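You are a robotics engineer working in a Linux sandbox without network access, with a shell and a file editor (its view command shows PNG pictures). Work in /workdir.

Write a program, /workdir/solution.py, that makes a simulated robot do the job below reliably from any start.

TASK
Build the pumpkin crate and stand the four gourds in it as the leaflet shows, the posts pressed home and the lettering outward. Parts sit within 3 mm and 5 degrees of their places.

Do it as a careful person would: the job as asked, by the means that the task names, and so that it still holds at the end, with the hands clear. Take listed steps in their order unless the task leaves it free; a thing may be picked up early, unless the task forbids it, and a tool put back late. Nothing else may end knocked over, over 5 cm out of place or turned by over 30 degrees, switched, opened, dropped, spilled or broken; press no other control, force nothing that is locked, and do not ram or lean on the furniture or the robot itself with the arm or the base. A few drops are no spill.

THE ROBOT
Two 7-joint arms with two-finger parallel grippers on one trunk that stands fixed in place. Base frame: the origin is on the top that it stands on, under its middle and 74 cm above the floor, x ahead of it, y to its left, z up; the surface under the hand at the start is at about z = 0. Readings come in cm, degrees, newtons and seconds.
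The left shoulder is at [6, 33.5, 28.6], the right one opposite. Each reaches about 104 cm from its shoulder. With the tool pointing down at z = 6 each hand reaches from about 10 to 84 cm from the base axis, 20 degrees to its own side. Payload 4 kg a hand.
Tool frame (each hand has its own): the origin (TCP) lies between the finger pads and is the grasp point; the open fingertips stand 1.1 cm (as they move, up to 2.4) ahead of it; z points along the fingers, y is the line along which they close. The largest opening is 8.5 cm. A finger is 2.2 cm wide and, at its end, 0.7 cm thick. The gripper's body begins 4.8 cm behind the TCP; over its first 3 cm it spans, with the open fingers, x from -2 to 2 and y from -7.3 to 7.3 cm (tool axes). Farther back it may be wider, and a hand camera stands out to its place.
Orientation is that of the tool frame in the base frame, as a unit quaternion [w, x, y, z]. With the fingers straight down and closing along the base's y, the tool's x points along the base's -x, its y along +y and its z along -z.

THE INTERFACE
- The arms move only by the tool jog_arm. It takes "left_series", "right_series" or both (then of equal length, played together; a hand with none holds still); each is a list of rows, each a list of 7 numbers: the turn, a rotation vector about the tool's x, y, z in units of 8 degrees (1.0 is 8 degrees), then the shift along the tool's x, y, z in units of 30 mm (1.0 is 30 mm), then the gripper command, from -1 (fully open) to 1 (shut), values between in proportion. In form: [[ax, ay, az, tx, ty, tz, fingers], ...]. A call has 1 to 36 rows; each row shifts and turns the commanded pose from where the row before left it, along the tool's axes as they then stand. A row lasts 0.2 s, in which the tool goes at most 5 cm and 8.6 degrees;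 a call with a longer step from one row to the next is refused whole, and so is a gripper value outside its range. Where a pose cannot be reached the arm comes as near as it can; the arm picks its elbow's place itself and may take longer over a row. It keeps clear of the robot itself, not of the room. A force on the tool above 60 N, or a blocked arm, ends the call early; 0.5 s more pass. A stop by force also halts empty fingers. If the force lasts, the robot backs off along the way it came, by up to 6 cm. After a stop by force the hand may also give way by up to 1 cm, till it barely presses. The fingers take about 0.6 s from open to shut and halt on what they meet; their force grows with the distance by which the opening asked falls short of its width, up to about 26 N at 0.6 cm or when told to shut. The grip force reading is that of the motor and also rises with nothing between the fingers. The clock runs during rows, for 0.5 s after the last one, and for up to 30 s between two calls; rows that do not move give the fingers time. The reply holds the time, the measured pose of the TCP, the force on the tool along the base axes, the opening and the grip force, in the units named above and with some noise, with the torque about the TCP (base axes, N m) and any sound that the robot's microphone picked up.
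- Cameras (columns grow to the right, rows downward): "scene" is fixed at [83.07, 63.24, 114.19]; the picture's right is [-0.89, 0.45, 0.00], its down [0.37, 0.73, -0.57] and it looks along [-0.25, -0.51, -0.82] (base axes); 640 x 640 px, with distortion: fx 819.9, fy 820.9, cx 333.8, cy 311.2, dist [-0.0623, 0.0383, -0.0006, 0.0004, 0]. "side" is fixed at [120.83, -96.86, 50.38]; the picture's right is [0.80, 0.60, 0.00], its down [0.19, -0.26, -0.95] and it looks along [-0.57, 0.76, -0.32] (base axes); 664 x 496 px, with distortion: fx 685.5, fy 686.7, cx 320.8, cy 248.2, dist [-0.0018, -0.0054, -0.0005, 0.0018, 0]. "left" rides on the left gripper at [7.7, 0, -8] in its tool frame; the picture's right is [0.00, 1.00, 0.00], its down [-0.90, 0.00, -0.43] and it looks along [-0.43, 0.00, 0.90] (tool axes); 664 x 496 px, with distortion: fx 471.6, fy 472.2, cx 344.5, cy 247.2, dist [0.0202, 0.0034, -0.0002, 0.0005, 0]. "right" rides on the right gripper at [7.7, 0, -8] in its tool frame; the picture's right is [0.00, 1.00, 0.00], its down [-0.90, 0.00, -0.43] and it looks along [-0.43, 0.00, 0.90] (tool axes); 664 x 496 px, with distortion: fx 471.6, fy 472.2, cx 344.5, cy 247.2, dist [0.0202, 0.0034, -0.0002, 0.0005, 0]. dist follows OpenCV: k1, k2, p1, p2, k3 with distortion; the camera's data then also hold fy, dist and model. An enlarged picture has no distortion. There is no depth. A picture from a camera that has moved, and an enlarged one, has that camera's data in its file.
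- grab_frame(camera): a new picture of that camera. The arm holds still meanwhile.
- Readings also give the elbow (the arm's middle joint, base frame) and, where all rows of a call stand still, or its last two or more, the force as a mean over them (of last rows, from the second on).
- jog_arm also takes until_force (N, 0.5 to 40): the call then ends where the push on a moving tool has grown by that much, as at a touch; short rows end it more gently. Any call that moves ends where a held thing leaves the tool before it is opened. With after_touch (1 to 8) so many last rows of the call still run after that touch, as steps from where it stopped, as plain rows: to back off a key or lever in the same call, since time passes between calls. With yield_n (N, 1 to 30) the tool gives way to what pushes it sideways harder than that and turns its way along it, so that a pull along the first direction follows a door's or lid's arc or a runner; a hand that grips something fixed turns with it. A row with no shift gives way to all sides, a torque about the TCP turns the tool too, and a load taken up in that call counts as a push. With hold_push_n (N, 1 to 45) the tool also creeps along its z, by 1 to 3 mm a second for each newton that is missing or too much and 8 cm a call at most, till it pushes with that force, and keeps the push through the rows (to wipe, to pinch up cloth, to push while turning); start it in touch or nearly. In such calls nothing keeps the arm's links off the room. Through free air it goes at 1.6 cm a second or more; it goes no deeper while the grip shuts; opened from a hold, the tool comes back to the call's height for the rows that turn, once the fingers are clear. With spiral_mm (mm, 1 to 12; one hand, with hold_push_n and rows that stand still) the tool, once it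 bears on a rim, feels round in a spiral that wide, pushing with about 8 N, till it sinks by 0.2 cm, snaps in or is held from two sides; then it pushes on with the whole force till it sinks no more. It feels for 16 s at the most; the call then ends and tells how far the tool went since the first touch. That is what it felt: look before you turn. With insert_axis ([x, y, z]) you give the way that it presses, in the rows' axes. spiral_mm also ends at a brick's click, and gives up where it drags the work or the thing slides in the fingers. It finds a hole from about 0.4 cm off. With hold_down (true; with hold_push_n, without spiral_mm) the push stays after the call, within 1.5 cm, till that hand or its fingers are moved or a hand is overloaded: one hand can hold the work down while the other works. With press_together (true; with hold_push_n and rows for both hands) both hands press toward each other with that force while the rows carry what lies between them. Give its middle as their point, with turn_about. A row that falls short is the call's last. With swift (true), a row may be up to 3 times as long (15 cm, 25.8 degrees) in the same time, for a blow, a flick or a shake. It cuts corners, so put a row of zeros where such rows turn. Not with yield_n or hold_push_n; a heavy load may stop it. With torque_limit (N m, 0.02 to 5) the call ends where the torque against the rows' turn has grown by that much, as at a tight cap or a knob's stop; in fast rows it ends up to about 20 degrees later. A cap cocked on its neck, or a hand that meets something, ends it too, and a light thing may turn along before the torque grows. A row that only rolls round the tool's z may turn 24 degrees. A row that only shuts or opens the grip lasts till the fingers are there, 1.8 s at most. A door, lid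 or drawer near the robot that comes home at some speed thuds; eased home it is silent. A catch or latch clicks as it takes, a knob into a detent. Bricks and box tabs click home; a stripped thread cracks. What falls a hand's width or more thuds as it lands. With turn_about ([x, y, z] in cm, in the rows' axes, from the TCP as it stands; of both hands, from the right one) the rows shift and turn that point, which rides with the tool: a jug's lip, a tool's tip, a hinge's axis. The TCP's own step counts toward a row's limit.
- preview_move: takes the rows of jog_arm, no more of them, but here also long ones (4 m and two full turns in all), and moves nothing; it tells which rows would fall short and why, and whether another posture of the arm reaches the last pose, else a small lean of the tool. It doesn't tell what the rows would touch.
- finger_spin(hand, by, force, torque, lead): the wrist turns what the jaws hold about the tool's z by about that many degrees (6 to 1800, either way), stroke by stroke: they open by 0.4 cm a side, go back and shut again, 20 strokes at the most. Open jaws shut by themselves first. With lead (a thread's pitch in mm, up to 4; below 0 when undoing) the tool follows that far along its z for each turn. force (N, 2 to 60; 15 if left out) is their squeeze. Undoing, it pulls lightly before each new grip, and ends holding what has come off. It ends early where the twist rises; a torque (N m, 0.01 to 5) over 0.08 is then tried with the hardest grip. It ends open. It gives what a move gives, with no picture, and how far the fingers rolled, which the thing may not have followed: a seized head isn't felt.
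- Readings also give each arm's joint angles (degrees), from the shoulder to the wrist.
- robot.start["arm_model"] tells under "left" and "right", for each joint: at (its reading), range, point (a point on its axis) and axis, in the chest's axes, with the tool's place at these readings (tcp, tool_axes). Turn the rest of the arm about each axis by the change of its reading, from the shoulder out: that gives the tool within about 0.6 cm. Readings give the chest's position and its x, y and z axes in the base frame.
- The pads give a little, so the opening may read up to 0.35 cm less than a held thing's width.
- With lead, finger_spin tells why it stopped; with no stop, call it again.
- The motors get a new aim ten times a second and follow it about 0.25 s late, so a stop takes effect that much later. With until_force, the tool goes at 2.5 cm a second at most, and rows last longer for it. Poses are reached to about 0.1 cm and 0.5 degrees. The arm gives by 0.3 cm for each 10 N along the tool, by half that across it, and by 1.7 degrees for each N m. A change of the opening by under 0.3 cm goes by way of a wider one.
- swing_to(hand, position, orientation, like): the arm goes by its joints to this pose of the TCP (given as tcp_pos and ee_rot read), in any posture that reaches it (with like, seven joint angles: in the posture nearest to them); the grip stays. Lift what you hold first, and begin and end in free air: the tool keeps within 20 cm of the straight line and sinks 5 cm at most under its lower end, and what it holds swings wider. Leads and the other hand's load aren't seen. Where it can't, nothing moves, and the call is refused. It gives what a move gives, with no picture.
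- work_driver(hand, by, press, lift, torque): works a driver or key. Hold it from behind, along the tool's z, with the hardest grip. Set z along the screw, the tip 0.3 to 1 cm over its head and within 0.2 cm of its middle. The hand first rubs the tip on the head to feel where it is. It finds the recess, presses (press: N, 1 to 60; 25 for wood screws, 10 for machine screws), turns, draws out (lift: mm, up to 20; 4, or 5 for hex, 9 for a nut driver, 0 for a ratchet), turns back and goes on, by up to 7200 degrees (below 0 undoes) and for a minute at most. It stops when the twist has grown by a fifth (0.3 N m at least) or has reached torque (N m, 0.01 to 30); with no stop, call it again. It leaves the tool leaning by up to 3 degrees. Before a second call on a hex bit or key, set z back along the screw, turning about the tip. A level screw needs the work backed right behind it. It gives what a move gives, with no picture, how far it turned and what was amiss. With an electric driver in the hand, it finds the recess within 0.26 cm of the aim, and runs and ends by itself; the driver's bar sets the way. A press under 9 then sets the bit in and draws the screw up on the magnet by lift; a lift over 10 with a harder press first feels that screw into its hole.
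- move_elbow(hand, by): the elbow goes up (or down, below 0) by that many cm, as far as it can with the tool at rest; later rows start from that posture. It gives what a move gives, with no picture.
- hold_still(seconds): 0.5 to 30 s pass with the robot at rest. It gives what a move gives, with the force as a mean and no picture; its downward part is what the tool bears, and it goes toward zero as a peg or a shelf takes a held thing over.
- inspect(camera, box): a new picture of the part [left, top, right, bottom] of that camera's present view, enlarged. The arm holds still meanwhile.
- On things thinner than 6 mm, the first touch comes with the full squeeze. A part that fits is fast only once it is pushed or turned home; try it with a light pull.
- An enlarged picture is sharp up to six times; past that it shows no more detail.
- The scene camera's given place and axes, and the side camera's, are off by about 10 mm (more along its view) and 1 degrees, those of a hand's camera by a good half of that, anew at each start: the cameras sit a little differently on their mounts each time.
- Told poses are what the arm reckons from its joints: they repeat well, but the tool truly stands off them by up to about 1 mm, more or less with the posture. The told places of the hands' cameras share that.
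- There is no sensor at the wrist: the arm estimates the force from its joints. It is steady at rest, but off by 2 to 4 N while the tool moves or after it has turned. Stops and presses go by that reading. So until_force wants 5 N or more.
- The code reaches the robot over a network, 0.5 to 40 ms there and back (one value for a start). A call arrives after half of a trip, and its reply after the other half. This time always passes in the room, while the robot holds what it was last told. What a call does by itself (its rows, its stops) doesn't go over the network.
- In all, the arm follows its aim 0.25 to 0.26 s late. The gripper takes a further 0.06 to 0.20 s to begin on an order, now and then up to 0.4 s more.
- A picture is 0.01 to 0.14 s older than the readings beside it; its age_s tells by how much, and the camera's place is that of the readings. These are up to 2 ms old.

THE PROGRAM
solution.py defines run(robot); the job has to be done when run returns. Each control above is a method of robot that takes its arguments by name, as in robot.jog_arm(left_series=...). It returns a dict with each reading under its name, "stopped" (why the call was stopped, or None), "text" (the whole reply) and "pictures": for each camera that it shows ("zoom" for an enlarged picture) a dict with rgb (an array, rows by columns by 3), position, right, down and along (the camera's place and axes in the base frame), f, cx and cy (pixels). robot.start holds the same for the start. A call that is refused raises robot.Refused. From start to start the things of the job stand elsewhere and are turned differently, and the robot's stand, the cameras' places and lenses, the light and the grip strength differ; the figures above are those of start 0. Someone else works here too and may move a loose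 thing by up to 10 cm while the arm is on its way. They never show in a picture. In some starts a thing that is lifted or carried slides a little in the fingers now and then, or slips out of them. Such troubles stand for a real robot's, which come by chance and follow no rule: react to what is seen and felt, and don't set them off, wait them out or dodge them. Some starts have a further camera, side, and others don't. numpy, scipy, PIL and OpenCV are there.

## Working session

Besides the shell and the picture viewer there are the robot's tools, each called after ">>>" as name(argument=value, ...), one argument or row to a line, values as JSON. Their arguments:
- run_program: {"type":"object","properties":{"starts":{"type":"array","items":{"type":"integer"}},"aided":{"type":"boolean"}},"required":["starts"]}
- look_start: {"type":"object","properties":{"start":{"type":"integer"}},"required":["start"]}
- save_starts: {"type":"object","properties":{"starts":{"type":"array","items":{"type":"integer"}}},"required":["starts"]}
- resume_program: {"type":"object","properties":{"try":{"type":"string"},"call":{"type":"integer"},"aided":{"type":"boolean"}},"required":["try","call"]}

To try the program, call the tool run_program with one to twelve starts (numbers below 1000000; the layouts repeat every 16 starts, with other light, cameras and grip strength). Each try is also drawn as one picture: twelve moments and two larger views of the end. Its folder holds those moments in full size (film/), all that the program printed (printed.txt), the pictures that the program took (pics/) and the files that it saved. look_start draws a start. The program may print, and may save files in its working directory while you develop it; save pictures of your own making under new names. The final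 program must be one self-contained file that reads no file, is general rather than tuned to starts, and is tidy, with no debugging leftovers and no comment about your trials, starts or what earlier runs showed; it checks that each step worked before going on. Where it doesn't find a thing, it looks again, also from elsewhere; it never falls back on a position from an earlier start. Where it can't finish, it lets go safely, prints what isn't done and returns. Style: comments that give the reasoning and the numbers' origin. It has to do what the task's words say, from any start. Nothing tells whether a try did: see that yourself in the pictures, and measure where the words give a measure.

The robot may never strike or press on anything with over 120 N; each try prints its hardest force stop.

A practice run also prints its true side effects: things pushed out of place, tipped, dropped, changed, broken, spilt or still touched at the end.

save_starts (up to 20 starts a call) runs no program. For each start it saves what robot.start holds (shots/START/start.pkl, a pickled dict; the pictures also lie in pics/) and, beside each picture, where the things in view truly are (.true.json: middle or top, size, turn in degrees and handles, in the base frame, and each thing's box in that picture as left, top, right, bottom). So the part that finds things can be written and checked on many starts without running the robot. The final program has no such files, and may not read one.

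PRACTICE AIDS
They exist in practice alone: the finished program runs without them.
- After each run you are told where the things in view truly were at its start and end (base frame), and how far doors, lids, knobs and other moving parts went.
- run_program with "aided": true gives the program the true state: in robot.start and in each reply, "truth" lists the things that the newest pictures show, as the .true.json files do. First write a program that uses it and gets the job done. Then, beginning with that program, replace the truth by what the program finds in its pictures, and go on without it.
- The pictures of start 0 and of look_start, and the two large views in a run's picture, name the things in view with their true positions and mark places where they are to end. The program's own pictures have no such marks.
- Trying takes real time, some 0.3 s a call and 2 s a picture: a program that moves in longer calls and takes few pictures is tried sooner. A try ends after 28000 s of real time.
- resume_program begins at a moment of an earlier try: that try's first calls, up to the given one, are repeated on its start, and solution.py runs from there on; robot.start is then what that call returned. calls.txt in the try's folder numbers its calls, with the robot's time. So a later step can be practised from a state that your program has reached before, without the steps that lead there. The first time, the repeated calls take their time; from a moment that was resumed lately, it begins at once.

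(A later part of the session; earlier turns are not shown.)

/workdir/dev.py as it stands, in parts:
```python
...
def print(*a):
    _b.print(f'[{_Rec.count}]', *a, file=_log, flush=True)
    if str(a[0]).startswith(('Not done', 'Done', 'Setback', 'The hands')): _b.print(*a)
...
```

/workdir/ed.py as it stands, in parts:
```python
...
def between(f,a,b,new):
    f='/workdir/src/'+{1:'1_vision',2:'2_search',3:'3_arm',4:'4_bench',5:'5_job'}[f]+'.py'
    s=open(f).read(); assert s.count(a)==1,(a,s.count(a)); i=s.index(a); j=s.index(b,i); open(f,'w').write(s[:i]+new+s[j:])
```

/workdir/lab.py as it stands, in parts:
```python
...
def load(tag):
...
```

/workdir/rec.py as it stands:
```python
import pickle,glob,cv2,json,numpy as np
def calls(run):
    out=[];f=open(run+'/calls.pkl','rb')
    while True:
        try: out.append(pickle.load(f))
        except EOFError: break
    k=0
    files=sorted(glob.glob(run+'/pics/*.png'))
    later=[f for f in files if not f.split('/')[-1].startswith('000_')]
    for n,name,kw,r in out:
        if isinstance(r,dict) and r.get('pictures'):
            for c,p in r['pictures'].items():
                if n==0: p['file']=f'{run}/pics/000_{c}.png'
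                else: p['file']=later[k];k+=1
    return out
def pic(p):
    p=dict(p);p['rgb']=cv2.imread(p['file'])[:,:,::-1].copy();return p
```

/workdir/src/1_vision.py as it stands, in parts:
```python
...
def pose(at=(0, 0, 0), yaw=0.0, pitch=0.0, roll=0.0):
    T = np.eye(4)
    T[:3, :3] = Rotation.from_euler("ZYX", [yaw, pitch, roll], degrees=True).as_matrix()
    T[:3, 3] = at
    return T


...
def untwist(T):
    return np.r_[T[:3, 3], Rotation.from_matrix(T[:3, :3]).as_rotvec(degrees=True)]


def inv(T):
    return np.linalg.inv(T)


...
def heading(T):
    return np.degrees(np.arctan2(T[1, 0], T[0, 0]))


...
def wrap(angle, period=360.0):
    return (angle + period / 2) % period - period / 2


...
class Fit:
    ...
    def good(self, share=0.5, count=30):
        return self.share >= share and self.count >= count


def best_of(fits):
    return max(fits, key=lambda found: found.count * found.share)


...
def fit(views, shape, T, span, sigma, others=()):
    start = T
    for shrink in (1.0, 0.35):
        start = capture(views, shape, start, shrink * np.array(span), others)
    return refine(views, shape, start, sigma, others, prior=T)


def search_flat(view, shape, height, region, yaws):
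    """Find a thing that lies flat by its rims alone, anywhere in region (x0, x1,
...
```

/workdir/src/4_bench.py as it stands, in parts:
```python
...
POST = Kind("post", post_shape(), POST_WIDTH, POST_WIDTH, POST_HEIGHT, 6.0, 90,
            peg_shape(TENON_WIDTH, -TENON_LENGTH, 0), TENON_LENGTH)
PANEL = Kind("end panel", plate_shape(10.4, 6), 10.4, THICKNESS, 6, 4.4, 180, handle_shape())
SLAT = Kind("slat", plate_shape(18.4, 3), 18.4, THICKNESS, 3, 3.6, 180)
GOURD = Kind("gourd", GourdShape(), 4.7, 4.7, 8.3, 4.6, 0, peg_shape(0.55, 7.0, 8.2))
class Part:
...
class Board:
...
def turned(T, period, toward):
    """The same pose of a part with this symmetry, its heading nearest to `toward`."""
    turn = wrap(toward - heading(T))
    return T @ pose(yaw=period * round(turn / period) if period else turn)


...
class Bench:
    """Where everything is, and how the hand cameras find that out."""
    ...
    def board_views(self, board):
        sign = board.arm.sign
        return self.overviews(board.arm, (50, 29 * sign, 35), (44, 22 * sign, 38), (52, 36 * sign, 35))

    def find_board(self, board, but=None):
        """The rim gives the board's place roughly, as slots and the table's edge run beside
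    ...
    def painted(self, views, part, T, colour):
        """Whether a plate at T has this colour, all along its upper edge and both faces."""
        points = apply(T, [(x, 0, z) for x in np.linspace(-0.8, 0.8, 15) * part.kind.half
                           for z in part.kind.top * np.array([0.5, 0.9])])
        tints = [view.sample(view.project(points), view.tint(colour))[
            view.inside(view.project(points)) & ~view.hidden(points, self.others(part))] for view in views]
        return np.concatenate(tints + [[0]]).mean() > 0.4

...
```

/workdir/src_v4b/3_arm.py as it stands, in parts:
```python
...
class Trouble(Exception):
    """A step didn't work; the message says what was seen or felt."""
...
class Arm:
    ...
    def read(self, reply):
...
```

```bash
cd /workdir && cat src/1_vision.py
```

```text
"""Builds the pumpkin crate and stands the four gourds in it.

The leaflet's order is: posts, end panels, plain slats, lettered slats, gourds.
Everything is measured with the hand cameras, by fitting the known edges of the
parts to the pictures. The left hand sets the posts and gourds. The right hand
threads the walls into their grooves while the left one's camera looks on. A part
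that slips, or isn't where it was, is searched for, stood up and fetched again.
"""

import copy
import functools
import itertools

import cv2
import numpy as np
from scipy import fft, ndimage
from scipy.optimize import least_squares
from scipy.spatial.transform import Rotation

# ---------------------------------------------------------------- frames
# A pose is a 4 x 4 matrix; lengths are in cm and angles in degrees.


def pose(at=(0, 0, 0), yaw=0.0, pitch=0.0, roll=0.0):
    T = np.eye(4)
    T[:3, :3] = Rotation.from_euler("ZYX", [yaw, pitch, roll], degrees=True).as_matrix()
    T[:3, 3] = at
    return T


def twist(d):
    """The pose of a shift d[:3] and a rotation vector d[3:]."""
    T = np.eye(4)
    T[:3, :3] = Rotation.from_rotvec(d[3:], degrees=True).as_matrix()
    T[:3, 3] = d[:3]
    return T


def untwist(T):
    return np.r_[T[:3, 3], Rotation.from_matrix(T[:3, :3]).as_rotvec(degrees=True)]


def inv(T):
    return np.linalg.inv(T)


def apply(T, points):
    return np.asarray(points, float) @ T[:3, :3].T + T[:3, 3]


def shifted(T, by):
    """T moved along the base's axes."""
    return pose(by) @ T


def about(point, turn):
    """The same turn, about this point."""
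    return pose(point) @ turn @ inv(pose(point))


def heading(T):
    return np.degrees(np.arctan2(T[1, 0], T[0, 0]))


def slant(direction):
    """The angle between a unit vector and straight up."""
    return np.degrees(np.arccos(np.clip(direction[2], -1, 1)))


def wrap(angle, period=360.0):
    return (angle + period / 2) % period - period / 2


def unit(v):
    return v / np.maximum(np.linalg.norm(v, axis=-1, keepdims=True), 1e-9)


def gap(A, B):
    """Distance and angle between two poses."""
    d = untwist(inv(A) @ B)
    return np.linalg.norm(d[:3]), np.linalg.norm(d[3:])


# ---------------------------------------------------------------- models


class Shape:
    """Points along a thing's edges, to be matched with edges in a picture, and
    boxes that stand for its bulk, to tell what it hides."""

    def __init__(self, bevel=0.0):
        self.bevel = bevel
        self.faint_creases = True  # an edge between two faces in view may hardly show
        self.boxes = []
        self.edges = np.zeros((0, 13))  # point, tangent, two face normals, kind

    def line(self, a, b, face1, face2, kind=0, step=0.3):
        """Kind 0 is a solid's edge. Kind 1 is a rim on a face (face1 is that
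        face) whose side toward face2 is the darker one."""
        a, b = np.array(a, float), np.array(b, float)
        length = np.linalg.norm(b - a)
        margin = min(0.12 / length, 0.3)  # corners are blurred and rounded
        count = max(2, round(length / step))
        rows = [np.r_[a + t * (b - a), (b - a) / length, face1, face2, kind]
                for t in np.linspace(margin, 1 - margin, count)]
        self.edges = np.vstack([self.edges, rows])

    def prism(self, outline, low, high, step, upright_step):
        """An upright solid; its outline runs anticlockwise."""
        corners = np.c_[np.array(outline, float), np.zeros(len(outline))]
        along = unit(np.roll(corners, -1, 0) - corners)
        out = np.cross(along, UP)
        for i, (a, b) in enumerate(zip(corners, np.roll(corners, -1, 0))):
            self.line(a + high * UP, b + high * UP, UP, out[i], step=step)
            self.line(a + low * UP, b + low * UP, -UP, out[i], step=step)
            if np.cross(along[i - 1], along[i])[2] > 0:
                self.line(a + low * UP, a + high * UP, out[i - 1], out[i], step=upright_step)

    def rim(self, outline, step=0.3, dark_inside=True):
        corners = np.c_[np.array(outline, float), np.zeros(len(outline))]
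        for a, b in zip(corners, np.roll(corners, -1, 0)):
            inward = np.cross(UP, unit(b - a))
            self.line(a, b, UP, inward if dark_inside else -inward, 1, step)

    def ring(self, middle, radius, count=36):
        angles = np.linspace(0, 2 * np.pi, count, endpoint=False)
        out = np.c_[np.cos(angles), np.sin(angles), 0 * angles]
        rows = np.c_[np.r_[middle, 0] + radius * out, np.cross(UP, out),
                     np.tile(UP, (count, 1)), -out, np.ones(count)]
        self.edges = np.vstack([self.edges, rows])

    def box(self, low, high):
        self.boxes.append((np.array(low, float), np.array(high, float)))
        return self

    def add(self, other, T):
        """Take in another shape that stands square to this one."""
        e = other.edges.copy()
        self.bevel = max(self.bevel, other.bevel)
        e[:, :3] = apply(T, e[:, :3])
        for k in (3, 6, 9):
            e[:, k:k + 3] = e[:, k:k + 3] @ T[:3, :3].T
        self.edges = np.vstack([self.edges, e])
        for box in other.boxes:
            corners = apply(T, box)
            self.box(corners.min(0), corners.max(0))
        return self

    def edges_from(self, eye):
        return self.edges

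    def upper(self, T):
        """The shape without the edges that are underneath when it lies at T: those merge
        with its shadow. The creases between lit tops and shaded sides show well."""
        shape = copy.copy(self)
        shape.edges = self.edges[(self.edges[:, 6:9] + self.edges[:, 9:12]) @ T[2, :3] > -0.5]
        shape.faint_creases = False
        return shape

    def tops(self):
        """The corners of each level face that it shows from above."""
        return [[(x, y, high[2]) for x, y in rectangle(*(high - low)[:2], (high + low) / 2)]
                for low, high in self.boxes]

    def hides(self, T, eye, points):
        """Which points lie behind this shape, standing at T, as seen from eye."""
        back = inv(T)
        start = apply(back, eye)
        ray = apply(back, points) - start
        ray[np.abs(ray) < 1e-9] = 1e-9
        hidden = np.zeros(len(points), bool)
        for low, high in self.boxes:
            a, b = (low - start) / ray, (high - start) / ray
            enter, leave = np.minimum(a, b).max(1), np.maximum(a, b).min(1)
            hidden |= (enter < leave) & (enter < 1) & (leave > 0)
        return hidden


class GourdShape(Shape):
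    """A gourd's body as a smooth barrel, origin in the middle of its foot. Its
    outline slides over the surface, so it is worked out for each viewpoint."""

    RADIUS, WAIST, HALF, POWER = 2.31, 3.3, 3.7, 2.44

    def edges_from(self, eye):
        t = np.linspace(-1, 1, 81)
        radius = self.RADIUS * (1 - np.abs(t) ** self.POWER) ** (1 / self.POWER)
        height = np.maximum(self.WAIST + self.HALF * t, 0)
        sight = self.WAIST * UP - eye
        ray = unit(sight)
        first = unit(np.cross(ray, np.eye(3)[np.abs(ray).argmin()]))
        angles = np.linspace(0, 2 * np.pi, 60, endpoint=False)[:, None]
        around = np.cos(angles) * first + np.sin(angles) * np.cross(ray, first)
        out = unit(around - ray * self.RADIUS / np.linalg.norm(sight))
        k = (np.linalg.norm(out[:, :2], axis=1)[:, None] * radius + out[:, 2:] * height).argmax(1)
        point = np.c_[unit(out[:, :2]) * radius[k, None], height[k]]
        return np.c_[point, np.cross(ray, around), unit(eye - point), -out, np.ones(len(point))]

    def tops(self):
        """Steps that enclose the ribs and the crooked stem."""
        return [[apply(pose(yaw=angle), (radius, 0, z)) for angle in range(0, 360, 30)]
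                for radius, z in ((2.5, 5.2), (2.1, 6.3), (1.5, 7.0), (0.7, 8.3))]

    def hides(self, T, eye, points):
        scale = 0.96 * np.array([self.RADIUS, self.RADIUS, self.WAIST])
        start = (apply(inv(T), eye) - self.WAIST * UP) / scale
        ray = (apply(inv(T), points) - self.WAIST * UP) / scale - start
        t = np.clip(-(ray @ start) / (ray ** 2).sum(1), 0, 1)
        return np.linalg.norm(start + t[:, None] * ray, axis=1) < 1


UP = np.array([0.0, 0.0, 1.0])
QUARTERS = [(1, 1), (-1, 1), (-1, -1), (1, -1)]


def rectangle(length, width, middle=(0, 0)):
    return [(middle[0] + a * length / 2, middle[1] + b * width / 2) for a, b in QUARTERS]


# The kit's measures, read off enlarged pictures of its parts.
FLOOR_TOP = 1.8
SOCKETS = [(9.8 * a, 5.8 * b) for a, b in QUARTERS]
SOCKET_WIDTH = 1.26
SEATS = [(4.3 * a, 2.7 * b) for a, b in QUARTERS]
SEAT_RADIUS = 2.03
SEAT_DEPTH = 0.4
POST_WIDTH, POST_HEIGHT = 2.2, 6.8
TENON_WIDTH, TENON_LENGTH = 1.2, 1.2
GROOVE_WIDTH, CORE_WIDTH = 0.7, 1.1
THICKNESS, CHAMFER = 0.6, 0.18
LEAFLET_FOOT = 30.0  # in x, with a margin
# The paints against the wood around them: log(red / green), log(blue / green).
PAINTS = {"orange": (0.42, -0.52), "green": (-0.31, 0.08), "teal": (-0.6, 0.2)}


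def floor_shape(open_sockets):
    """Origin in the middle of the top face, x along the length."""
    shape = Shape()
    for middle in open_sockets:
        shape.rim(rectangle(SOCKET_WIDTH, SOCKET_WIDTH, middle), step=0.15)
    for middle in SEATS:
        shape.ring(middle, SEAT_RADIUS)
    return shape.box((-11.3, -7.3, -FLOOR_TOP), (11.3, 7.3, -0.1))


def post_shape():
    """Origin in the middle of the shoulder that comes to rest on the floor."""
    h, g, c = POST_WIDTH / 2, GROOVE_WIDTH / 2, CORE_WIDTH / 2
    side = [(h, -h), (h, -g), (c, -g), (c, g), (h, g)]
    outline = [apply(pose(yaw=90 * k), (x, y, 0))[:2] for k in range(4) for x, y in side]
    shape = Shape(bevel=0.07)
    shape.prism(outline, 0, POST_HEIGHT, 0.15, 0.25)
    shape.box((-c, -c, 0), (c, c, POST_HEIGHT))
    for a, b in QUARTERS:
        legs = np.array([(a * g, b * g, 0), (a * h, b * h, POST_HEIGHT)])
        shape.box(legs.min(0), legs.max(0))
    return shape


def plate_shape(length, height):
    """A slat or end panel: origin in the middle of the lower edge, x along it."""
    x, c = length / 2, CHAMFER
    flat = Shape(bevel=0.05)
    flat.prism([(c - x, 0), (x - c, 0), (x, c), (x, height - c), (x - c, height), (c - x, height),
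                (-x, height - c), (-x, c)], -THICKNESS / 2, THICKNESS / 2, 0.3, 0.07)
    flat.box((-x, c, -THICKNESS / 2), (x, height - c, THICKNESS / 2))
    flat.box((c - x, 0, -THICKNESS / 2), (x - c, height, THICKNESS / 2))
    return Shape().add(flat, pose(roll=90))


def peg_shape(width, low, high):
    """A post's tenon or a gourd's stem, in the frame of its part."""
    shape = Shape(bevel=0.1)
    shape.prism(rectangle(width, width), low, high, 0.12, 0.12)
    return shape.box((-width / 2, -width / 2, low), (width / 2, width / 2, high))


def handle_shape():
    """The straight rims of the hand hole near an end panel's top, on both faces."""
    shape = Shape(bevel=0.05)
    for side, (z, inward) in itertools.product((1, -1), ((3.6, UP), (5.0, -UP))):
        y = side * THICKNESS / 2
        shape.line((-1.7, y, z), (1.7, y, z), (0, side, 0), inward, step=0.15)
    return shape.box((-2.4, -THICKNESS / 2, 0), (2.4, THICKNESS / 2, 3.6)).box((-2.4, -THICKNESS / 2, 5), (2.4, THICKNESS / 2, 6))


def board_shape(width, thickness):
    """A kit board, 30 cm along x and paler than the table; origin on its top."""
    shape = Shape()
    shape.rim(rectangle(30, width), step=0.6, dark_inside=False)
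    return shape.box((-15, -width / 2, -thickness), (15, width / 2, -0.1))


def leaflet_shape():
    """Steps that enclose the leaflet, which leans back between the crate and the robot."""
    shape = Shape()
    for z in range(3, 28, 3):
        shape.box((5, -24, 0), (LEAFLET_FOOT + 1.5 - 0.55 * z, 24, z))
    return shape


def finger_reach(opening):
    """How far the fingertips stand ahead of the TCP: 2.4 shut, 1.1 wide open."""
    return 2.4 - 1.3 * (opening / 8.5) ** 2.5


def finger_shape(opening):
    """Pads, fingers, knuckles and links in the tool's frame, as the other hand's camera shows them."""
    tip, y = finger_reach(opening), opening / 2
    shape = Shape()
    for s in (1, -1):
        for x, thick, back, front in ((1.15, 0.8, 4.0, -0.05), (1.05, 1.5, 4.2, 0.5),
                                      (1.5, 3.3, 5.6, 3.8), (2.0, 7.2 - y, 9.5, 5.2)):
            ys = sorted((s * y, s * (y + thick)))
            shape.box((-x, ys[0], tip - back), (x, ys[1], tip - front))
    return shape


def hand_points(opening):
    """Points all through the hand and wrist, in the tool's frame, close enough
    together that no part fits between them."""
    shape = finger_shape(opening)
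    shape.box((-2, -4.5, -8), (2, 4.5, -4.8)).box((-4, -4.5, -15), (4, 4.5, -8))  # palm, motor
    shape.box((4, -2.5, -12.5), (10.5, 2.5, -6.8))                                # camera
    shape.box((-4.5, -4.5, -35), (4.5, 4.5, -15)).box((4.5, -4.5, -20), (9, 4.5, -15))  # wrist
    grids = [np.meshgrid(*(np.linspace(a, b, int((b - a) / spacing) + 2) for a, b in zip(low, high)))
             for low, high in shape.boxes for spacing in [np.clip((high - low).min() / 5, 0.4, 1.0)]]
    return np.vstack([np.stack(grid, -1).reshape(-1, 3) for grid in grids])


class Relief:
    """How high the known things stand over each spot of the table, with their
    sides widened by a margin."""

    CELL, CORNER, SIZE = 0.1, np.array([0, -80]), np.array([900, 1600])

    def __init__(self, things, margin):
        heights = np.zeros(self.SIZE[::-1], np.float32)
        tops = [apply(T, top) for shape, T in things for top in shape.tops()]
        for top in sorted(tops, key=lambda top: top[:, 2].max()):
            cv2.fillConvexPoly(heights, self.cells(top).astype(np.int32), top[:, 2].max())
        width = 2 * round(margin / self.CELL) + 1
        self.heights = cv2.dilate(heights, cv2.getStructuringElement(cv2.MORPH_ELLIPSE, (width, width)))

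    def cells(self, points):
        return np.clip(np.rint((points[..., :2] - self.CORNER) / self.CELL), 0, self.SIZE - 1).astype(int)

    def over(self, points):
        """How far each point lies above it."""
        cells = self.cells(points)
        return points[..., 2] - self.heights[cells[..., 1], cells[..., 0]]

    def hits(self, eye, rays):
        """Where rays that go down from the eye meet it; no part is over 11 cm high."""
        points = eye + rays[:, None] * ((np.linspace(11, 0, 111) - eye[2]) / rays[:, 2:])[..., None]
        return points[np.arange(len(rays)), (self.over(points) < 0.05).argmax(1)]


# ---------------------------------------------------------------- pictures


class View:
    """A picture with its camera. `fix` takes the camera's told pose to its true one."""

    def __init__(self, picture, fix=np.eye(4)):
        self.rgb = picture["rgb"].astype(np.float32)
        self.told = np.eye(4)
        axes = np.column_stack([picture[k] for k in ("right", "down", "along")])
        self.told[:3, :3] = Rotation.from_matrix(axes).as_matrix()
        self.told[:3, 3] = picture["position"]
< truncated lines 371-385 >
...3, 3)
        x, y = xy[..., 0], xy[..., 1]
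        k1, k2, p1, p2, k3 = self.dist
        r2 = x * x + y * y
        radial = 1 + r2 * (k1 + r2 * (k2 + r2 * k3))
        bent = np.stack([x * radial + 2 * p1 * x * y + p2 * (r2 + 2 * x * x),
                         y * radial + p1 * (r2 + 2 * y * y) + 2 * p2 * x * y], -1)
        return bent * self.focal + self.centre

    def project(self, points):
        return self.pixels(apply(inv(self.camera), points))

    def rays(self, pixels):
        K = np.array([[self.focal[0], 0, self.centre[0]], [0, self.focal[1], self.centre[1]], [0, 0, 1]])
        xy = cv2.undistortPoints(np.array(pixels, float).reshape(-1, 1, 2), K, self.dist)[:, 0]
        return unit(np.c_[xy, np.ones(len(xy))]) @ self.camera[:3, :3].T

    def on_plane(self, pixels, height):
        rays = self.rays(pixels)
        return self.eye + rays * ((height - self.eye[2]) / rays[:, 2:])

    def inside(self, pixels, margin=3):
        return np.all((pixels >= margin) & (pixels <= self.size - 1 - margin), axis=-1)

    def sample(self, pixels, image=None):
        at = pixels.astype(np.float32).reshape(len(pixels), -1, 2)
        image = self.rgb if image is None else image
        got = cv2.remap(image, at, None, cv2.INTER_LINEAR, borderMode=cv2.BORDER_REPLICATE)
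        return got.reshape(pixels.shape[:-1] + image.shape[2:])

    def tint(self, colour):
        """For each pixel how far it has this colour: 0 for wood, 1 for the paint."""
        light = np.log(cv2.GaussianBlur(self.rgb, (0, 0), 1.0) + 6)
        chroma = light[..., [0, 2]] - light[..., [1]]
        # Wood fills most of every picture, so it is the reference against colour casts.
        bright = light.mean(2) > np.percentile(light.mean(2), 40)
        chroma -= np.median(chroma[bright], axis=0)
        paint = np.array(PAINTS[colour])
        along = chroma @ paint / (paint @ paint)
        aside = np.abs(chroma @ (paint[::-1] * [1, -1])) / (paint @ paint)
        return (along - np.maximum(aside - 0.3, 0)).astype(np.float32)

    def silhouette(self, colour, shrink):
        """A smaller view that shows this colour dark and all else light."""
        small = copy.copy(self)
        light = 220 - 170 * np.clip((self.tint(colour) - 0.25) / 0.5, 0, 1)
        light = cv2.resize(light, None, fx=1 / shrink, fy=1 / shrink, interpolation=cv2.INTER_AREA)
        small.rgb = np.dstack([cv2.GaussianBlur(light, (0, 0), 0.7)] * 3)
        small.size = np.array(light.shape[::-1])
        small.focal, small.centre = self.focal / shrink, (self.centre + 0.5) / shrink - 0.5
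        return small

    def hidden(self, points, things):
        hidden = np.zeros(len(points), bool)
        for shape, T in list(things) + self.in_front:
            hidden |= shape.hides(T, self.eye, points)
        return hidden


class Outline:
    """The edge points of a shape that a view should show, and how strong an edge
    the picture has at each distance across them."""

    STEP = 0.5  # pixels between the readings across an edge

    def __init__(self, view, shape, T, others, reach):
        e = shape.edges_from(apply(inv(T), view.eye))
        point, tangent, face1, face2, rim = e[:, :3], e[:, 3:6], e[:, 6:9], e[:, 9:12], e[:, 12] > 0
        ray = unit(point - apply(inv(T), view.eye))
        facing1, facing2 = -(ray * face1).sum(1), -(ray * face2).sum(1)
        across = unit(np.cross(tangent, ray))
        across *= np.sign((across * np.where(rim[:, None], -face2, face1 + face2)).sum(1))[:, None]
        # Where a face is seen nearly edge on, its two edges merge; keep the outer one.
        crease = ~rim & (np.minimum(facing1, facing2) > 0)
        keep = np.where(rim, facing1, np.maximum(facing1, facing2)) > 0.02
        keep &= ~crease | (np.minimum(facing1, facing2) > 0.2)
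        # A rounded edge shows its outline where the ray grazes the rounding.
        bulge = np.where(crease[:, None], unit(face1 + face2), across)
        inward = (face1 + face2) / np.maximum(1 + (face1 * face2).sum(1, keepdims=True), 1)
        rounded = point + ~rim[:, None] * shape.bevel * (bulge - inward)
        clear = apply(T, point + 0.03 * np.where(rim[:, None], face1, face1 + face2))
        keep &= ~view.hidden(clear, [(shape, T)])
        depth = np.linalg.norm(clear - view.eye, axis=1, keepdims=True)
        aside = 2.5 * depth / view.focal[0] * (across @ T[:3, :3].T)
        for side in (1, -1):
            keep &= ~view.hidden(clear + side * aside, others)
        at = view.project(apply(T, rounded))
        along = view.project(apply(T, rounded + 0.1 * tangent)) - at
        # An edge that points at the camera has no length in the picture.
        keep &= view.inside(at) & (np.linalg.norm(along, axis=1) > 0.02 * view.focal[0] / depth[:, 0])
        self.view, self.count = view, int(keep.sum())
        self.points, self.at, self.crease = rounded[keep], at[keep], crease[keep] & shape.faint_creases
        if not self.count:
            return
        along = unit(along[keep])
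        self.normal = along[:, ::-1] * [1, -1]
        outward = view.project(apply(T, self.points + 0.05 * across[keep])) - self.at
        self.normal *= np.sign((self.normal * outward).sum(1))[:, None]
        self.offsets = np.arange(-reach - 1, reach + 1.01, self.STEP)
        grid = (self.at[:, None, None] + self.offsets[:, None, None] * self.normal[:, None, None]
                + np.array([-1.2, 0, 1.2])[:, None] * along[:, None, None])
        profile = view.sample(grid).mean(2)
        change = profile[:, 4:] - profile[:, :-4]
        level = (profile[:, 4:] + profile[:, :-4]).mean(2) / 2 + 15
        self.offsets = self.offsets[2:-2]
        self.slope = np.where(rim[keep, None], np.maximum(change.mean(2), 0), np.sqrt((change ** 2).mean(2)))
        contrast = self.slope / level
        # Grain and noise change the brightness by up to about 5 % over 2 px.
        self.strength = contrast ** 2 / (contrast ** 2 + 0.1 ** 2)

    def misses(self, T, camera=None):
        """How far each point lies across its edge, in pixels, with the shape at T."""
        camera = self.view.camera if camera is None else camera
        return ((self.view.pixels(apply(inv(camera) @ T, self.points)) - self.at) * self.normal).sum(1)

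    def peaks(self):
        """For each point the offset of the likeliest edge, and its weight."""
        s = self.slope
        top = np.zeros(s.shape, bool)
        top[:, 1:-1] = (s[:, 1:-1] >= s[:, :-2]) & (s[:, 1:-1] > s[:, 2:])
        nearness = 1 / (1 + (self.offsets / self.offsets[-1]) ** 2)
        best = np.clip((top * s * nearness).argmax(1), 1, s.shape[1] - 2)
        rows = np.arange(self.count)
        a, b, c = s[rows, best - 1], s[rows, best], s[rows, best + 1]
        fraction = np.clip(0.5 * (a - c) / np.minimum(a - 2 * b + c, -1e-6), -1, 1)
        weight = top[rows, best] * self.strength[rows, best] * np.where(self.crease, 0.3, 1.0)
        return self.offsets[best] + self.STEP * fraction, weight


class Fit:
    """A pose found in pictures, the share of the expected edge points that were
    there, their number, and the pose's standard errors along its own axes."""

    def __init__(self, T, share=0.0, count=0, error=np.full(6, np.inf), outlines=()):
        self.T, self.share, self.count, self.error, self.outlines = T, share, count, error, outlines

    def good(self, share=0.5, count=30):
        return self.share >= share and self.count >= count


def best_of(fits):
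    return max(fits, key=lambda found: found.count * found.share)


def slopes(outlines, T, free):
    """Pixels across each edge point for a unit step in each free direction."""
    steps = 0.01 * np.eye(6)[free]
    return np.column_stack([np.concatenate([o.misses(T @ twist(d)) - o.misses(T) for o in outlines])
                            for d in steps]) / 0.01


def outlines_of(views, shape, T, others, reach):
    found = [Outline(view, shape, T, others, reach) for view in views]
    return [o for o in found if o.count]


def capture(views, shape, T, span, others=()):
    """The best of a grid of poses within +-span (at most three of the six
    directions) of T. Summing over all points first keeps grain, shadows and
    neighbouring edges from leading the fine fit astray."""
    span = np.array(span, float)
    free = np.flatnonzero(span)
    outlines = outlines_of(views, shape, T, others, 1)
    if not outlines:
        return T
    swing = np.abs(slopes(outlines, T, free)) * span[free]
    reach = int(np.clip(np.percentile(swing.sum(1), 95) + 2, 3, 60))
    outlines = outlines_of(views, shape, T, others, reach)
    rate = slopes(outlines, T, free).astype(np.float32)
    strength = np.vstack([o.strength * np.where(o.crease, 0.5, 1.0)[:, None] for o in outlines])
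    axes = [np.linspace(-s, s, 2 * int(np.clip(px / 1.2, 2, 14)) + 1)
            for s, px in zip(span[free], np.percentile(swing, 90, axis=0))]
    grid = np.stack(np.meshgrid(*axes), -1).reshape(-1, len(free)).astype(np.float32)
    column = np.rint((grid @ rate.T + reach) / Outline.STEP).astype(np.int32)
    score = strength[np.arange(len(rate)), np.clip(column, 0, strength.shape[1] - 1)].mean(1)
    step = np.zeros(6)
    step[free] = grid[np.argmax(score - 0.01 * ((grid / span[free]) ** 2).sum(1))]
    return T @ twist(step)


def refine(views, shape, T, sigma, others=(), prior=None):
    """Robust least squares on the edge points. sigma says how far the pose may
    stray from the prior in each of its six directions; 0 locks a direction."""
    sigma = np.array(sigma, float)
    free = np.flatnonzero(sigma)
    prior = T if prior is None else prior
    for reach, scale in ((4, 1.5), (3, 0.8), (2, 0.5), (2, 0.4)):
        outlines = outlines_of(views, shape, T, others, reach)
        if sum(o.count for o in outlines) < 8:
            return Fit(T)
        offset, weight = map(np.concatenate, zip(*[o.peaks() for o in outlines]))
        rate = slopes(outlines, T, free)
        strayed = untwist(inv(prior) @ T)[free]
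        step = np.zeros(len(free))
        for _ in range(6):
            miss = offset - rate @ step
            # Neighbouring points err alike, so each counts as one of 1 px error.
            w = weight / (1 + (miss / scale) ** 2)
            stiffness = rate.T @ (rate * w[:, None]) + np.diag(sigma[free] ** -2)
            step = np.linalg.solve(stiffness, rate.T @ (w * offset) - strayed / sigma[free] ** 2)
        full, error = np.zeros(6), np.zeros(6)
        full[free], error[free] = step, np.sqrt(np.diag(np.linalg.inv(stiffness)))
        T = T @ twist(full)
    sharp = ~np.concatenate([o.crease for o in outlines])
    there = (np.abs(miss) < 1.0) & (weight > 0.25) & sharp
    return Fit(T, there.sum() / max(sharp.sum(), 1), int(there.sum()), error, outlines)


def fit(views, shape, T, span, sigma, others=()):
    start = T
    for shrink in (1.0, 0.35):
        start = capture(views, shape, start, shrink * np.array(span), others)
    return refine(views, shape, start, sigma, others, prior=T)


def search_flat(view, shape, height, region, yaws):
    """Find a thing that lies flat by its rims alone, anywhere in region (x0, x1,
    y0, y1): lay the picture out as a map at the rims' height and correlate its
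    brightness slopes with those expected. Returns the best pose."""
    cell = 0.2
    rims = shape.edges[shape.edges[:, 12] > 0]
    half = int(np.linalg.norm(rims[:, :2], axis=1).max() / cell) + 2
    xs, ys = (np.arange(low - half * cell, high + half * cell, cell) for low, high in (region[:2], region[2:]))
    ground = np.stack([*np.meshgrid(xs, ys), np.full((len(ys), len(xs)), height)], -1)
    at = view.project(ground)
    seen = view.inside(at) & ~view.hidden(ground.reshape(-1, 3), ()).reshape(at.shape[:2])
    grey = np.log(cv2.GaussianBlur(view.rgb.mean(2), (0, 0), 0.9) + 15)
    slope = np.array(np.gradient(cv2.GaussianBlur(view.sample(at, grey), (0, 0), 0.8))[::-1])
    slope *= cv2.erode(seen.astype(np.uint8), np.ones((5, 5)))
    # Strong edges count no more than clear ones: 3 % a cell is more than grain.
    slope /= np.linalg.norm(slope, axis=0) + 0.03
    size = [fft.next_fast_len(n, True) for n in seen.shape]
    spectrum = fft.rfft2(slope.astype(np.float32), size)
    best = (-np.inf, None)
    for yaw in yaws:
        turn = pose(yaw=yaw)
        cells = np.rint(apply(turn, rims[:, :3])[:, :2] / cell).astype(int)
        pattern = np.zeros((*size, 2), np.float32)
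        np.add.at(pattern, (-cells[:, 1], -cells[:, 0]), -apply(turn, rims[:, 9:12])[:, :2])
        score = fft.irfft2((spectrum * fft.rfft2(pattern.transpose(2, 0, 1))).sum(0), size)
        score = score[half:len(ys) - half, half:len(xs) - half]
        j, i = np.unravel_index(score.argmax(), score.shape)
        if score[j, i] > best[0]:
            best = (score[j, i], pose((xs[half + i], ys[half + j], height), yaw))
    return best[1]


def gourd_spots(view, colour, height, allowed):
    """Where gourds of this colour stand on a surface of that height. The picture is
    laid out as a map at their waist; allowed(points) says where to look."""
    cell, level = 0.25, height + GourdShape.WAIST
    xs, ys = np.arange(25, 75, cell), np.arange(-50, 55, cell)
    ground = np.stack([*np.meshgrid(xs, ys), np.full((len(ys), len(xs)), level)], -1)
    at = view.project(ground)
    # Grey things, such as the fingers, come to half of the green paint's tint.
    painted = view.inside(at) & allowed(ground) & (view.sample(at, view.tint(colour)) > 0.7)
    cover = cv2.GaussianBlur(painted.astype(np.float32), (0, 0), 1.3 / cell)
    spots = []
    # A whole gourd covers 0.8 of that blur, half of one 0.55.
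    while cover.max() > 0.5 and len(spots) < 4:
        spot = ground[np.unravel_index(cover.argmax(), cover.shape)]
        cover[np.linalg.norm(ground - spot, axis=-1) < 4.2] = 0
        spots.append(spot - GourdShape.WAIST * UP)
    return spots


def calibrate(views, poses, shape):
    """The camera's true place on its mount, from views of one thing that lies
    flat and still; poses are its free fits in each view. Returns the fix, the
    thing's pose and the worst view's mean miss in pixels."""
    data = []
    for view, T in zip(views, poses):
        outline = Outline(view, shape, T, (), 2)
        data.append((outline, *outline.peaks()))
    first = pose((*poses[0][:2, 3], FLOOR_TOP), heading(poses[0]))

    def misses(x):
        T, fix = first @ pose((x[6], x[7], 0), x[8]), twist(x[:6])
        return [(o.misses(T, o.view.told @ fix) - offset) * np.sqrt(weight) for o, offset, weight in data]

    def all_misses(x):
        return np.concatenate(misses(x) + [0.5 * x[:6]])  # the mount is within 1 cm and 1 degree or so

    x = least_squares(all_misses, np.zeros(9), loss="soft_l1").x
    x = least_squares(all_misses, x, loss="cauchy", f_scale=0.5).x
    worst = max(np.abs(m).sum() / np.sqrt(d[2]).sum() for m, d in zip(misses(x), data))
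    return twist(x[:6]), first @ pose((x[6], x[7], 0), x[8]), worst
```

```bash
cd /workdir && cat t24.py; cat lab.py; cat ed.py; cat dev.py; cat drop.py; cat lg.sh; ls runs | tail -30; du -sh runs; df -h . | tail -1
```

```text
from lab import *
import sys,copy
ims=[]
for tag in sys.argv[1:]:
    g=load(tag);log=open('/workdir/runs/'+tag.replace('_','_start')+'/log.txt').read()
    ms=re.findall(r'\[(\d+)\] +board \[([-\d. ]+)\] ([\d.]+)',log)
    for n,B,sh in ms:
        if int(n)>40: continue
        B=np.array(B.split(),float);v=g(int(n));left=B[1]>0;shape=board_shape(*((19,1.8) if left else (21.5,1.5)));out=[]
        region=(32,66,10,50) if left else (32,66,-50,-10)
        for name,rgb in (('mean',v.rgb),('green',v.rgb[...,[1,1,1]]),('2g-r',np.dstack([np.maximum(2*v.rgb[...,1]-v.rgb[...,0],0)]*3))):
            w=copy.copy(v);w.rgb=rgb
            T=search_flat(w,shape,B[2],region,np.arange(-90,90,2));out.append(np.r_[T[:2,3]-B[:2],heading(T)-B[5]].round(1))
        builtins.print(tag,n,sh,*out)
        if float(sh)<.7: ims+=[v.rgb[...,::-1].astype(np.uint8),np.dstack([np.clip(2*v.rgb[...,1]-v.rgb[...,0],0,255)]*3).astype(np.uint8)]
sheet.sheet(ims,'v/t.png',4,.7)
# offline access to a dev run: views with calibration from the log
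import rec,re,glob,pickle,sheet,dbg,builtins
exec(''.join(open(f).read() for f in sorted(glob.glob('/workdir/src/[0-9]_*.py'))))
np.set_printoptions(precision=2,suppress=True,linewidth=170)
def tool(r,s):
    w,x,y,z=r[s+'_ee_rot'];T=pose(r[s+'_tcp_pos']);T[:3,:3]=Rotation.from_quat([x,y,z,w]).as_matrix();return T
def load(tag):
    run='/workdir/runs/'+tag.replace('_','_start');C=rec.calls(run)
    cal=[twist(np.array(m.split(),float)) for m in re.findall(r'cal \[([-\d. ]+)\] \[',open(run+'/log.txt').read())]
    fix=dict(zip(('left','right'),cal));V={}
    for n,name,kw,r in C:
        if not isinstance(r,dict): continue
        if 'left_tcp_pos' in r: last=r
        if name=='grab_frame' and kw['camera'] in fix:
            V[n]=(kw['camera'],r,last)
    def get(n):
        s,r,last=V[n];v=View(rec.pic(r['pictures'][s]));v.tool=v.told@inv(MOUNT);v.tool[:3,3]=last[s+'_tcp_pos']
        v.told=v.tool@MOUNT;v.camera=v.told@fix[s];v.in_front=[(finger_shape(last[s+'_grip_width']),v.tool)];v.truth=r.get('truth');v.last=last;return v
    get.ns=sorted(V);get.C=C
    return get
def sub(f,a,b):
    f='/workdir/src/'+{1:'1_vision',2:'2_search',3:'3_arm',4:'4_bench',5:'5_job'}[f]+'.py'
    s=open(f).read(); assert s.count(a)==1,(f,a[:60],s.count(a)); open(f,'w').write(s.replace(a,b))
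def between(f,a,b,new):
    f='/workdir/src/'+{1:'1_vision',2:'2_search',3:'3_arm',4:'4_bench',5:'5_job'}[f]+'.py'
    s=open(f).read(); assert s.count(a)==1,(a,s.count(a)); i=s.index(a); j=s.index(b,i); open(f,'w').write(s[:i]+new+s[j:])


# ---- dev only
import pickle as _pk, time as _tm
class _Rec:
    count = 0; frames = []
    def __init__(s, robot):
        s._r = robot; s.start = robot.start; s.Refused = robot.Refused; s.n = 0
        s.f = open('calls.pkl', 'wb'); s._save('start', {}, robot.start)
    def _save(s, name, kw, r):
        if isinstance(r, dict):
            r = dict(r)
            if r.get('pictures'):
                r['pictures'] = {c: {k: v for k, v in p.items() if k != 'rgb'} for c, p in r['pictures'].items()}
        _pk.dump((s.n, name, kw, r), s.f); s.f.flush(); _Rec.frames += [s.n] * (name == 'grab_frame'); _Rec.count = s.n; s.n += 1
    def __getattr__(s, name):
        def call(**kw):
            try:
                r = getattr(s._r, name)(**kw)
            except s.Refused as e:
                s._save(name, kw, 'REFUSED ' + str(e)); raise
            s._save(name, kw, r); s.last = r
            return r
        return call
np.set_printoptions(precision=2, suppress=True, linewidth=170)
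_run = run
def run(robot):
    t = _tm.time()
    try: _run(_Rec(robot))
    except Exception:
        import traceback; print(traceback.format_exc()); _b.print(traceback.format_exc()[-600:])
    finally: print('real time', round(_tm.time() - t))
import builtins as _b
_log = open('log.txt', 'w')
def print(*a):
    _b.print(f'[{_Rec.count}]', *a, file=_log, flush=True)
    if str(a[0]).startswith(('Not done', 'Done', 'Setback', 'The hands')): _b.print(*a)
import os as _os
def _hook(fn, orig):
    def hook(self, part, views, x, relief):
        found = orig(self, part, views, x, relief)
        _pk.dump(dict(fn=fn, ns=_Rec.frames[-len(views):], cams=[v.camera for v in views], floor=self.floor, boards=[b.T for b in self.boards],
                      parts=[(p.kind.name, p.colour, p.T, p.place, p.letters) for p in self.parts], k=self.parts.index(part), x=x,
                      found=(found.T, found.share, found.count)), open(f'case{_Rec.count:03d}.pkl', 'wb'))
        truth = [t for t in self.left.robot.last.get('truth') or [] if part.kind.name in t['name']]
        if truth:
            c = apply(found.T, (0, 0, (part.kind.top - part.kind.below) / 2)); t = min(truth, key=lambda t: np.linalg.norm(t['centre'] - c))
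            print('   TRUTH miss', c - t['centre'], 'tilt', t.get('tilt'))
        return found
    return hook
for _fn in ('find_wooden', 'find_gourd'): setattr(Bench, _fn, _hook(_fn, getattr(Bench, _fn)))


# ---- dev only: drop parts on purpose, at a random moment while they are carried
import random as _rnd
_drop = dict(plan={}, job=None)
_init = Bench.__init__
def _init_drop(self, robot):
    _init(self, robot); _drop['job'] = self
    _rnd.seed(repr(robot.start['left_tcp_pos']) + repr(robot.start['pictures']['scene']['position']))
    steps = [_rnd.choice(range(4)), _rnd.choice((4, 5)), _rnd.choice(range(6, 10)), _rnd.choice(range(10, 14))]
    _drop['plan'] = {k: _rnd.randrange(2, 38) for k in steps}; print('   plan', _drop['plan'])
Bench.__init__ = _init_drop
_play = Arm.play
def _play_drop(self, rows, goal, **options):
    job = _drop['job']; step = len(job.placed())
    if step in _drop['plan'] and any(p.hand is self for p in job.parts):
        for k, row in enumerate(rows):
            _drop['plan'][step] -= any(row[:6])
            if _drop['plan'][step] < 0:
                del _drop['plan'][step]
                wide = 1 - (self.opening + 1.0) / 4.25
                rows = [list(r) for r in rows[:k + 3]] + [[0.0] * 7] * 2
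                rows = rows[:k] + [r[:6] + [wide] for r in rows[k:]]
                _play(self, rows, None, **options)
                _play(self, self.still(1), None)
                self.stopped, self.aim = 'dropped on purpose', self.T
                print('   DROPPED', self.T[:3, 3])
                return False
    return _play(self, rows, goal, **options)
Arm.play = _play_drop
#!/bin/sh
# lg.sh tag pattern lines : the log from the first line that matches
sed 's/np.float64(\([^)]*\))/\1/g' runs/$(echo $1 | sed s/_/_start/)/log.txt | awk "/$2/{f=1} f" | grep -v -e 'slid' -e 'swing' -e ' crate \[' -e lettering -e ' board ' -e ' off ' -e align | cut -c1-190 | head -$3
012_start11
012_start13
012_start14
012_start2
012_start5
012_start7
012_start8
013_start0
014_start0
014_start1
014_start2
014_start3
015_start4
015_start5
015_start6
015_start7
016_start4
016_start5
016_start6
016_start7
017_start7
018_start4
019_start100
019_start101
019_start102
019_start103
019_start104
019_start105
019_start106
019_start107
3.1G	runs
/dev/vda        252G  4.6G   77G   6% /
```

```bash
cd /workdir && grep -h ' board \[' runs/01[2-9]_*/log.txt | sed 's/np.float64(\([^)]*\))/\1/g' | awk '{n=$1; gsub(/[\[\]]/,"",n); print (n<45?"first":"later"), $(NF-1), $NF}' | sort -k1,1 -k2,2n | awk '{a[$1]=a[$1]" "$2"/"$3} END{for(k in a) print k, a[k]}'
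```

```text
first  0.13/82 0.14/84 0.14/89 0.15/103 0.17/105 0.59/416 0.62/440 0.76/472 0.78/424 0.78/433 0.79/430 0.85/147 0.85/235 0.87/143 0.87/143 0.87/150 0.88/144 0.88/145 0.88/242 0.89/146 0.89/146 0.9/127 0.9/131 0.9/131 0.9/133 0.9/308 0.9/358 0.9/518 0.9/554 0.9/690 0.9/727 0.91/134 0.91/134 0.91/149 0.91/482 0.91/522 0.91/524 0.91/708 0.91/790 0.92/488 0.92/491 0.92/512 0.92/531 0.92/561 0.92/573 0.92/587 0.92/696 0.92/706 0.92/712 0.92/719 0.92/743 0.92/746 0.92/760 0.93/397 0.93/489 0.93/583 0.93/618 0.93/725 0.93/732 0.94/504 0.94/514 0.94/646 0.94/723 0.94/725 0.94/726 0.95/156 0.95/163 0.95/164 0.95/164 0.95/164 0.95/334 0.95/521 0.95/640 0.95/681 0.95/743 0.95/744 0.96/106 0.96/108 0.96/110 0.96/147 0.96/149 0.96/290 0.96/337 0.96/408 0.96/473 0.96/532 0.96/533 0.96/641 0.96/662 0.96/666 0.96/691 0.96/750 0.97/395 0.97/515 0.97/515 0.97/652 0.97/676 0.98/190 0.98/191 0.98/192 0.98/330 0.99/578
later  0.86/371 0.88/144 0.88/145 0.88/145 0.88/145 0.89/144 0.89/146 0.9/147 0.9/147 0.91/445 0.91/454 0.91/526 0.91/526 0.91/533 0.92/491 0.92/499 0.93/390 0.93/509 0.93/513 0.94/154 0.95/139 0.95/139 0.95/398 0.96/304 0.96/520 0.97/519 0.97/520
```

```bash
cd /workdir && grep ' board \[' runs/01[2-9]_*/log.txt | sed 's/np.float64(\([^)]*\))/\1/g' | awk '$(NF-1)<0.83' | cut -c1-150; ls shots | head -50; cat finder.py | head -40
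```

```text
runs/015_start4/log.txt:[33]    board [ 52.42 -25.94   1.5    0.     0.     1.04] 0.59 416
runs/015_start7/log.txt:[274]    board [ 60.56 -27.99   1.5    0.     0.    90.12] 0.14 89
runs/015_start7/log.txt:[370]    board [ 60.57 -28.04   1.5    0.     0.    90.16] 0.17 105
runs/015_start7/log.txt:[372]    board [ 51.5  -31.37   1.5    0.     0.     1.92] 0.78 433
runs/015_start7/log.txt:[392]    board [ 51.49 -31.38   1.5    0.     0.     1.94] 0.76 472
runs/015_start7/log.txt:[412]    board [ 60.61 -23.57   1.5    0.     0.    90.11] 0.14 84
runs/015_start7/log.txt:[414]    board [ 51.49 -31.36   1.5    0.     0.     1.97] 0.79 430
runs/015_start7/log.txt:[434]    board [ 60.59 -28.59   1.5    0.     0.    90.13] 0.13 82
runs/015_start7/log.txt:[436]    board [ 51.5  -31.35   1.5    0.     0.     1.95] 0.78 424
runs/019_start100/log.txt:[34]    board [ 52.4  -25.89   1.5    0.     0.     0.8 ] 0.62 440
runs/019_start106/log.txt:[33]    board [ 55.81 -33.22   1.5   -0.    -0.   -90.13] 0.15 103
0
1
10
11
12
13
14
15
2
3
4
5
6
7
8
9
def box_distance(points, shape, T):
    """From each point to the nearest of the shape's boxes; below 0 inside one."""
    low, high = np.array(shape.boxes).transpose(1, 0, 2)
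    local = apply(inv(T), points)[..., None, :]
    out = np.maximum(low - local, local - high)
    return (np.linalg.norm(np.maximum(out, 0), axis=-1) + np.minimum(out.max(-1), 0)).min(-1)


class EdgeMap:
    """The straight edges of a view: as a list, and as maps of how near each pixel is
    to an edge of each direction."""

    DIRECTIONS = 16

    def __init__(self, view):
        self.view = view
        # In red, the teal paint stands out from the wood as well as shadows do.
        red = cv2.GaussianBlur(view.rgb[..., 0], (0, 0), 0.6)
        red = np.clip(255 * (red / np.percentile(red, 99)) ** 0.7, 0, 255).astype(np.uint8)
        found = cv2.createLineSegmentDetector(quant=1.2).detect(red)[0]
        ends = np.zeros((0, 2, 2)) if found is None else found.reshape(-1, 2, 2).astype(float)
        way = ends[:, 1] - ends[:, 0]
        ends, way = ends[np.linalg.norm(way, axis=1) > 7], way[np.linalg.norm(way, axis=1) > 7]
        along = ends[:, :1] + np.linspace(0.1, 0.9, 9)[:, None] * way[:, None]
        across = 1.5 * unit(way)[:, None, ::-1] * [1, -1]
        a, b = view.sample(along + across).mean(1), view.sample(along - across).mean(1)
        contrast = np.abs(a - b).max(1) / ((a + b).mean(1) / 2 + 15)
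        self.ends = ends[(contrast > 0.06) & (np.linalg.norm(way, axis=1) > 20)]
        self.maps = np.zeros((self.DIRECTIONS, *red.shape), np.float32)
        for k in range(self.DIRECTIONS):
            near = np.abs(wrap(self.direction(way) - k, self.DIRECTIONS)) <= 1
            for level, worth in ((0.05, 0.6), (0.12, 1.0)):
                blank = np.ones(red.shape, np.uint8)
                cv2.polylines(blank, list(np.rint(ends[near & (contrast > level)]).astype(np.int32)), False, 0)
                distance = cv2.distanceTransform(blank, cv2.DIST_L2, 3)
                self.maps[k] = np.maximum(self.maps[k], worth / (1 + (np.minimum(distance, 99) / 2.5) ** 4))
        columns, rows = np.meshgrid(*(np.arange(0, n, 4) for n in view.size))
        covered = view.hidden(view.eye + 20 * view.rays(np.c_[columns.ravel(), rows.ravel()]), ())
        self.open = ~covered.reshape(rows.shape)
```

```bash
cd /workdir && cp -r src src_v5a && python - <<'E'
from ed import *
between(4,'        region = (32, 66,','    def painted(','''        region = (32, 66, *sorted((10 * board.arm.sign, 50 * board.arm.sign)))
        views, starts = [], [] if board.T is None else [board.T]
        for view in self.board_views(board):
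            views.append(view)
            for yaws in (np.arange(-44, 46, 2), np.arange(46, 136, 2)):
                T = search_flat(view, board.shape, board.thickness, region, yaws)
                ways = [T, T @ pose(yaw=180)] if board.T is None else [turned(T, 180, heading(board.T))]
                starts += [way @ pose((2.2 * k, 0, 0)) for way in ways for k in range(-3, 4)]
            found = best_of(fit(views, shape, T, [1.2, 0.5, 0, 0, 0, 2], [2, 1, 0, 0, 0, 3]) for T in starts)
            print('   board', untwist(found.T), round(found.share, 2), found.count)  #D
            # Off by one slot, five of the six plates still match: 0.6 of the edges, against 0.9.
            if found.good(0.75, 80):
                break
            starts = [found.T]
        if not found.good(0.6, 80):
            raise Trouble(f"the board on the {board.arm.side} was not found")
        for part in on_it:
            part.T = found.T @ (inv(board.T) @ part.T if part.kind is GOURD else part.home)
        board.T = found.T

''')
E
cat > t25.py <<'E'
from lab import *
import sys,time,types
for run in sorted(glob.glob('/workdir/runs/01[2-9]_*')):
    tag=run.split('/')[-1].replace('_start','_')
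    if not sys.argv[1:] or tag in sys.argv[1:]:
        try: g=load(tag);log=open(run+'/log.txt').read()
        except Exception as e: continue
        ms=[m for m in re.findall(r'\[(\d+)\] +board \[([-\d. ]+)\] ([\d.]+)',log) if int(m[0])<45]
        for n,B,sh in ms:
            B=np.array(B.split(),float);left=B[1]>0
            try: v=g(int(n))
            except Exception as e: continue
            b=Bench.__new__(Bench);arm=types.SimpleNamespace(sign=1 if left else -1,side='x')
            board=Board(arm,*((19,1.8) if left else (21.5,1.5)))
            b.parts=[Part(POST, board, pose((x, y, 0))) for x in (5.5, 12) for y in (-4.5, 4.5)] if left else [Part(PANEL, board, pose((x, 0, -1), 90)) for x in (-7.5, -12.5)]+[Part(SLAT, board, pose((x, 0, -1), 90)) for x in (12.5, 7.5, 2.5, -2.5)]
            b.board_views=lambda board:[v]
            out=[];print=lambda *a:out.append(a);t=time.process_time()
            try: b.find_board(board)
            except Trouble as e: out.append(str(e))
            d=out[0][1]-B;d[5]=wrap(d[5])
            builtins.print(tag,n,sh,d[[0,1,5]],out[0][2:],round(time.process_time()-t,1),'<<<<' if abs(d).max()>.3 else '')
E
python t25.py 2>&1 | awk '{print}' | cut -c1-120 | tail -100 | sed 's/np.float64(\([^)]*\))/\1/g' | awk '/<<<</ || NR%6==0'
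```

```text
IndexError: list index out of range
```

```bash
cd /workdir && python t25.py 019_100 2>&1 | tail; grep -n "def pic" -A12 rec.py
```

```text
   board [48.31 30.01  1.8   0.    0.   12.15] 0.92 588
Traceback (most recent call last):
  File "/workdir/t25.py", line 20, in <module>
    d=out[0][1]-B;d[5]=wrap(d[5])
      ~~~^^^
IndexError: list index out of range
16:def pic(p):
17-    p=dict(p);p['rgb']=cv2.imread(p['file'])[:,:,::-1].copy();return p
```

```bash
cd /workdir && sed -i 's/out=\[\];print=lambda/import lab;out=[];lab.print=lambda/' t25.py && timeout 560 python t25.py > v/t25.txt 2>&1; sed 's/np.float64(\([^)]*\))/\1/g' v/t25.txt | cut -c1-120 | awk '/<<<</ || NR%8==0'; wc -l v/t25.txt
```

```text
012_14 31 0.87 [ 0.05  0.01 -0.01] (0.95, 672) 9.9 
012_8 33 0.96 [ 0.02 -0.01 -0.01] (0.95, 699) 10.0 
014_3 33 0.96 [0. 0. 0.] (0.96, 692) 9.8 
015_4 33 0.59 [-5.   -0.08 -0.05] (0.94, 645) 9.6 <<<<
015_7 16 0.92 [-0.    0.01 -0.01] (0.92, 711) 11.1 
016_7 16 0.91 [-0.    0.   -0.01] (0.91, 708) 10.9 
019_100 34 0.62 [-5.   -0.06 -0.01] (0.96, 671) 10.0 <<<<
019_103 16 0.92 [ 0.  0. -0.] (0.92, 743) 11.0 
019_106 33 0.15 [-9.08 -2.25 88.74] (0.9, 575) 9.4 <<<<
019_106 35 0.99 [-0.   -0.01  0.  ] (0.99, 577) 8.5 
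58 v/t25.txt
```

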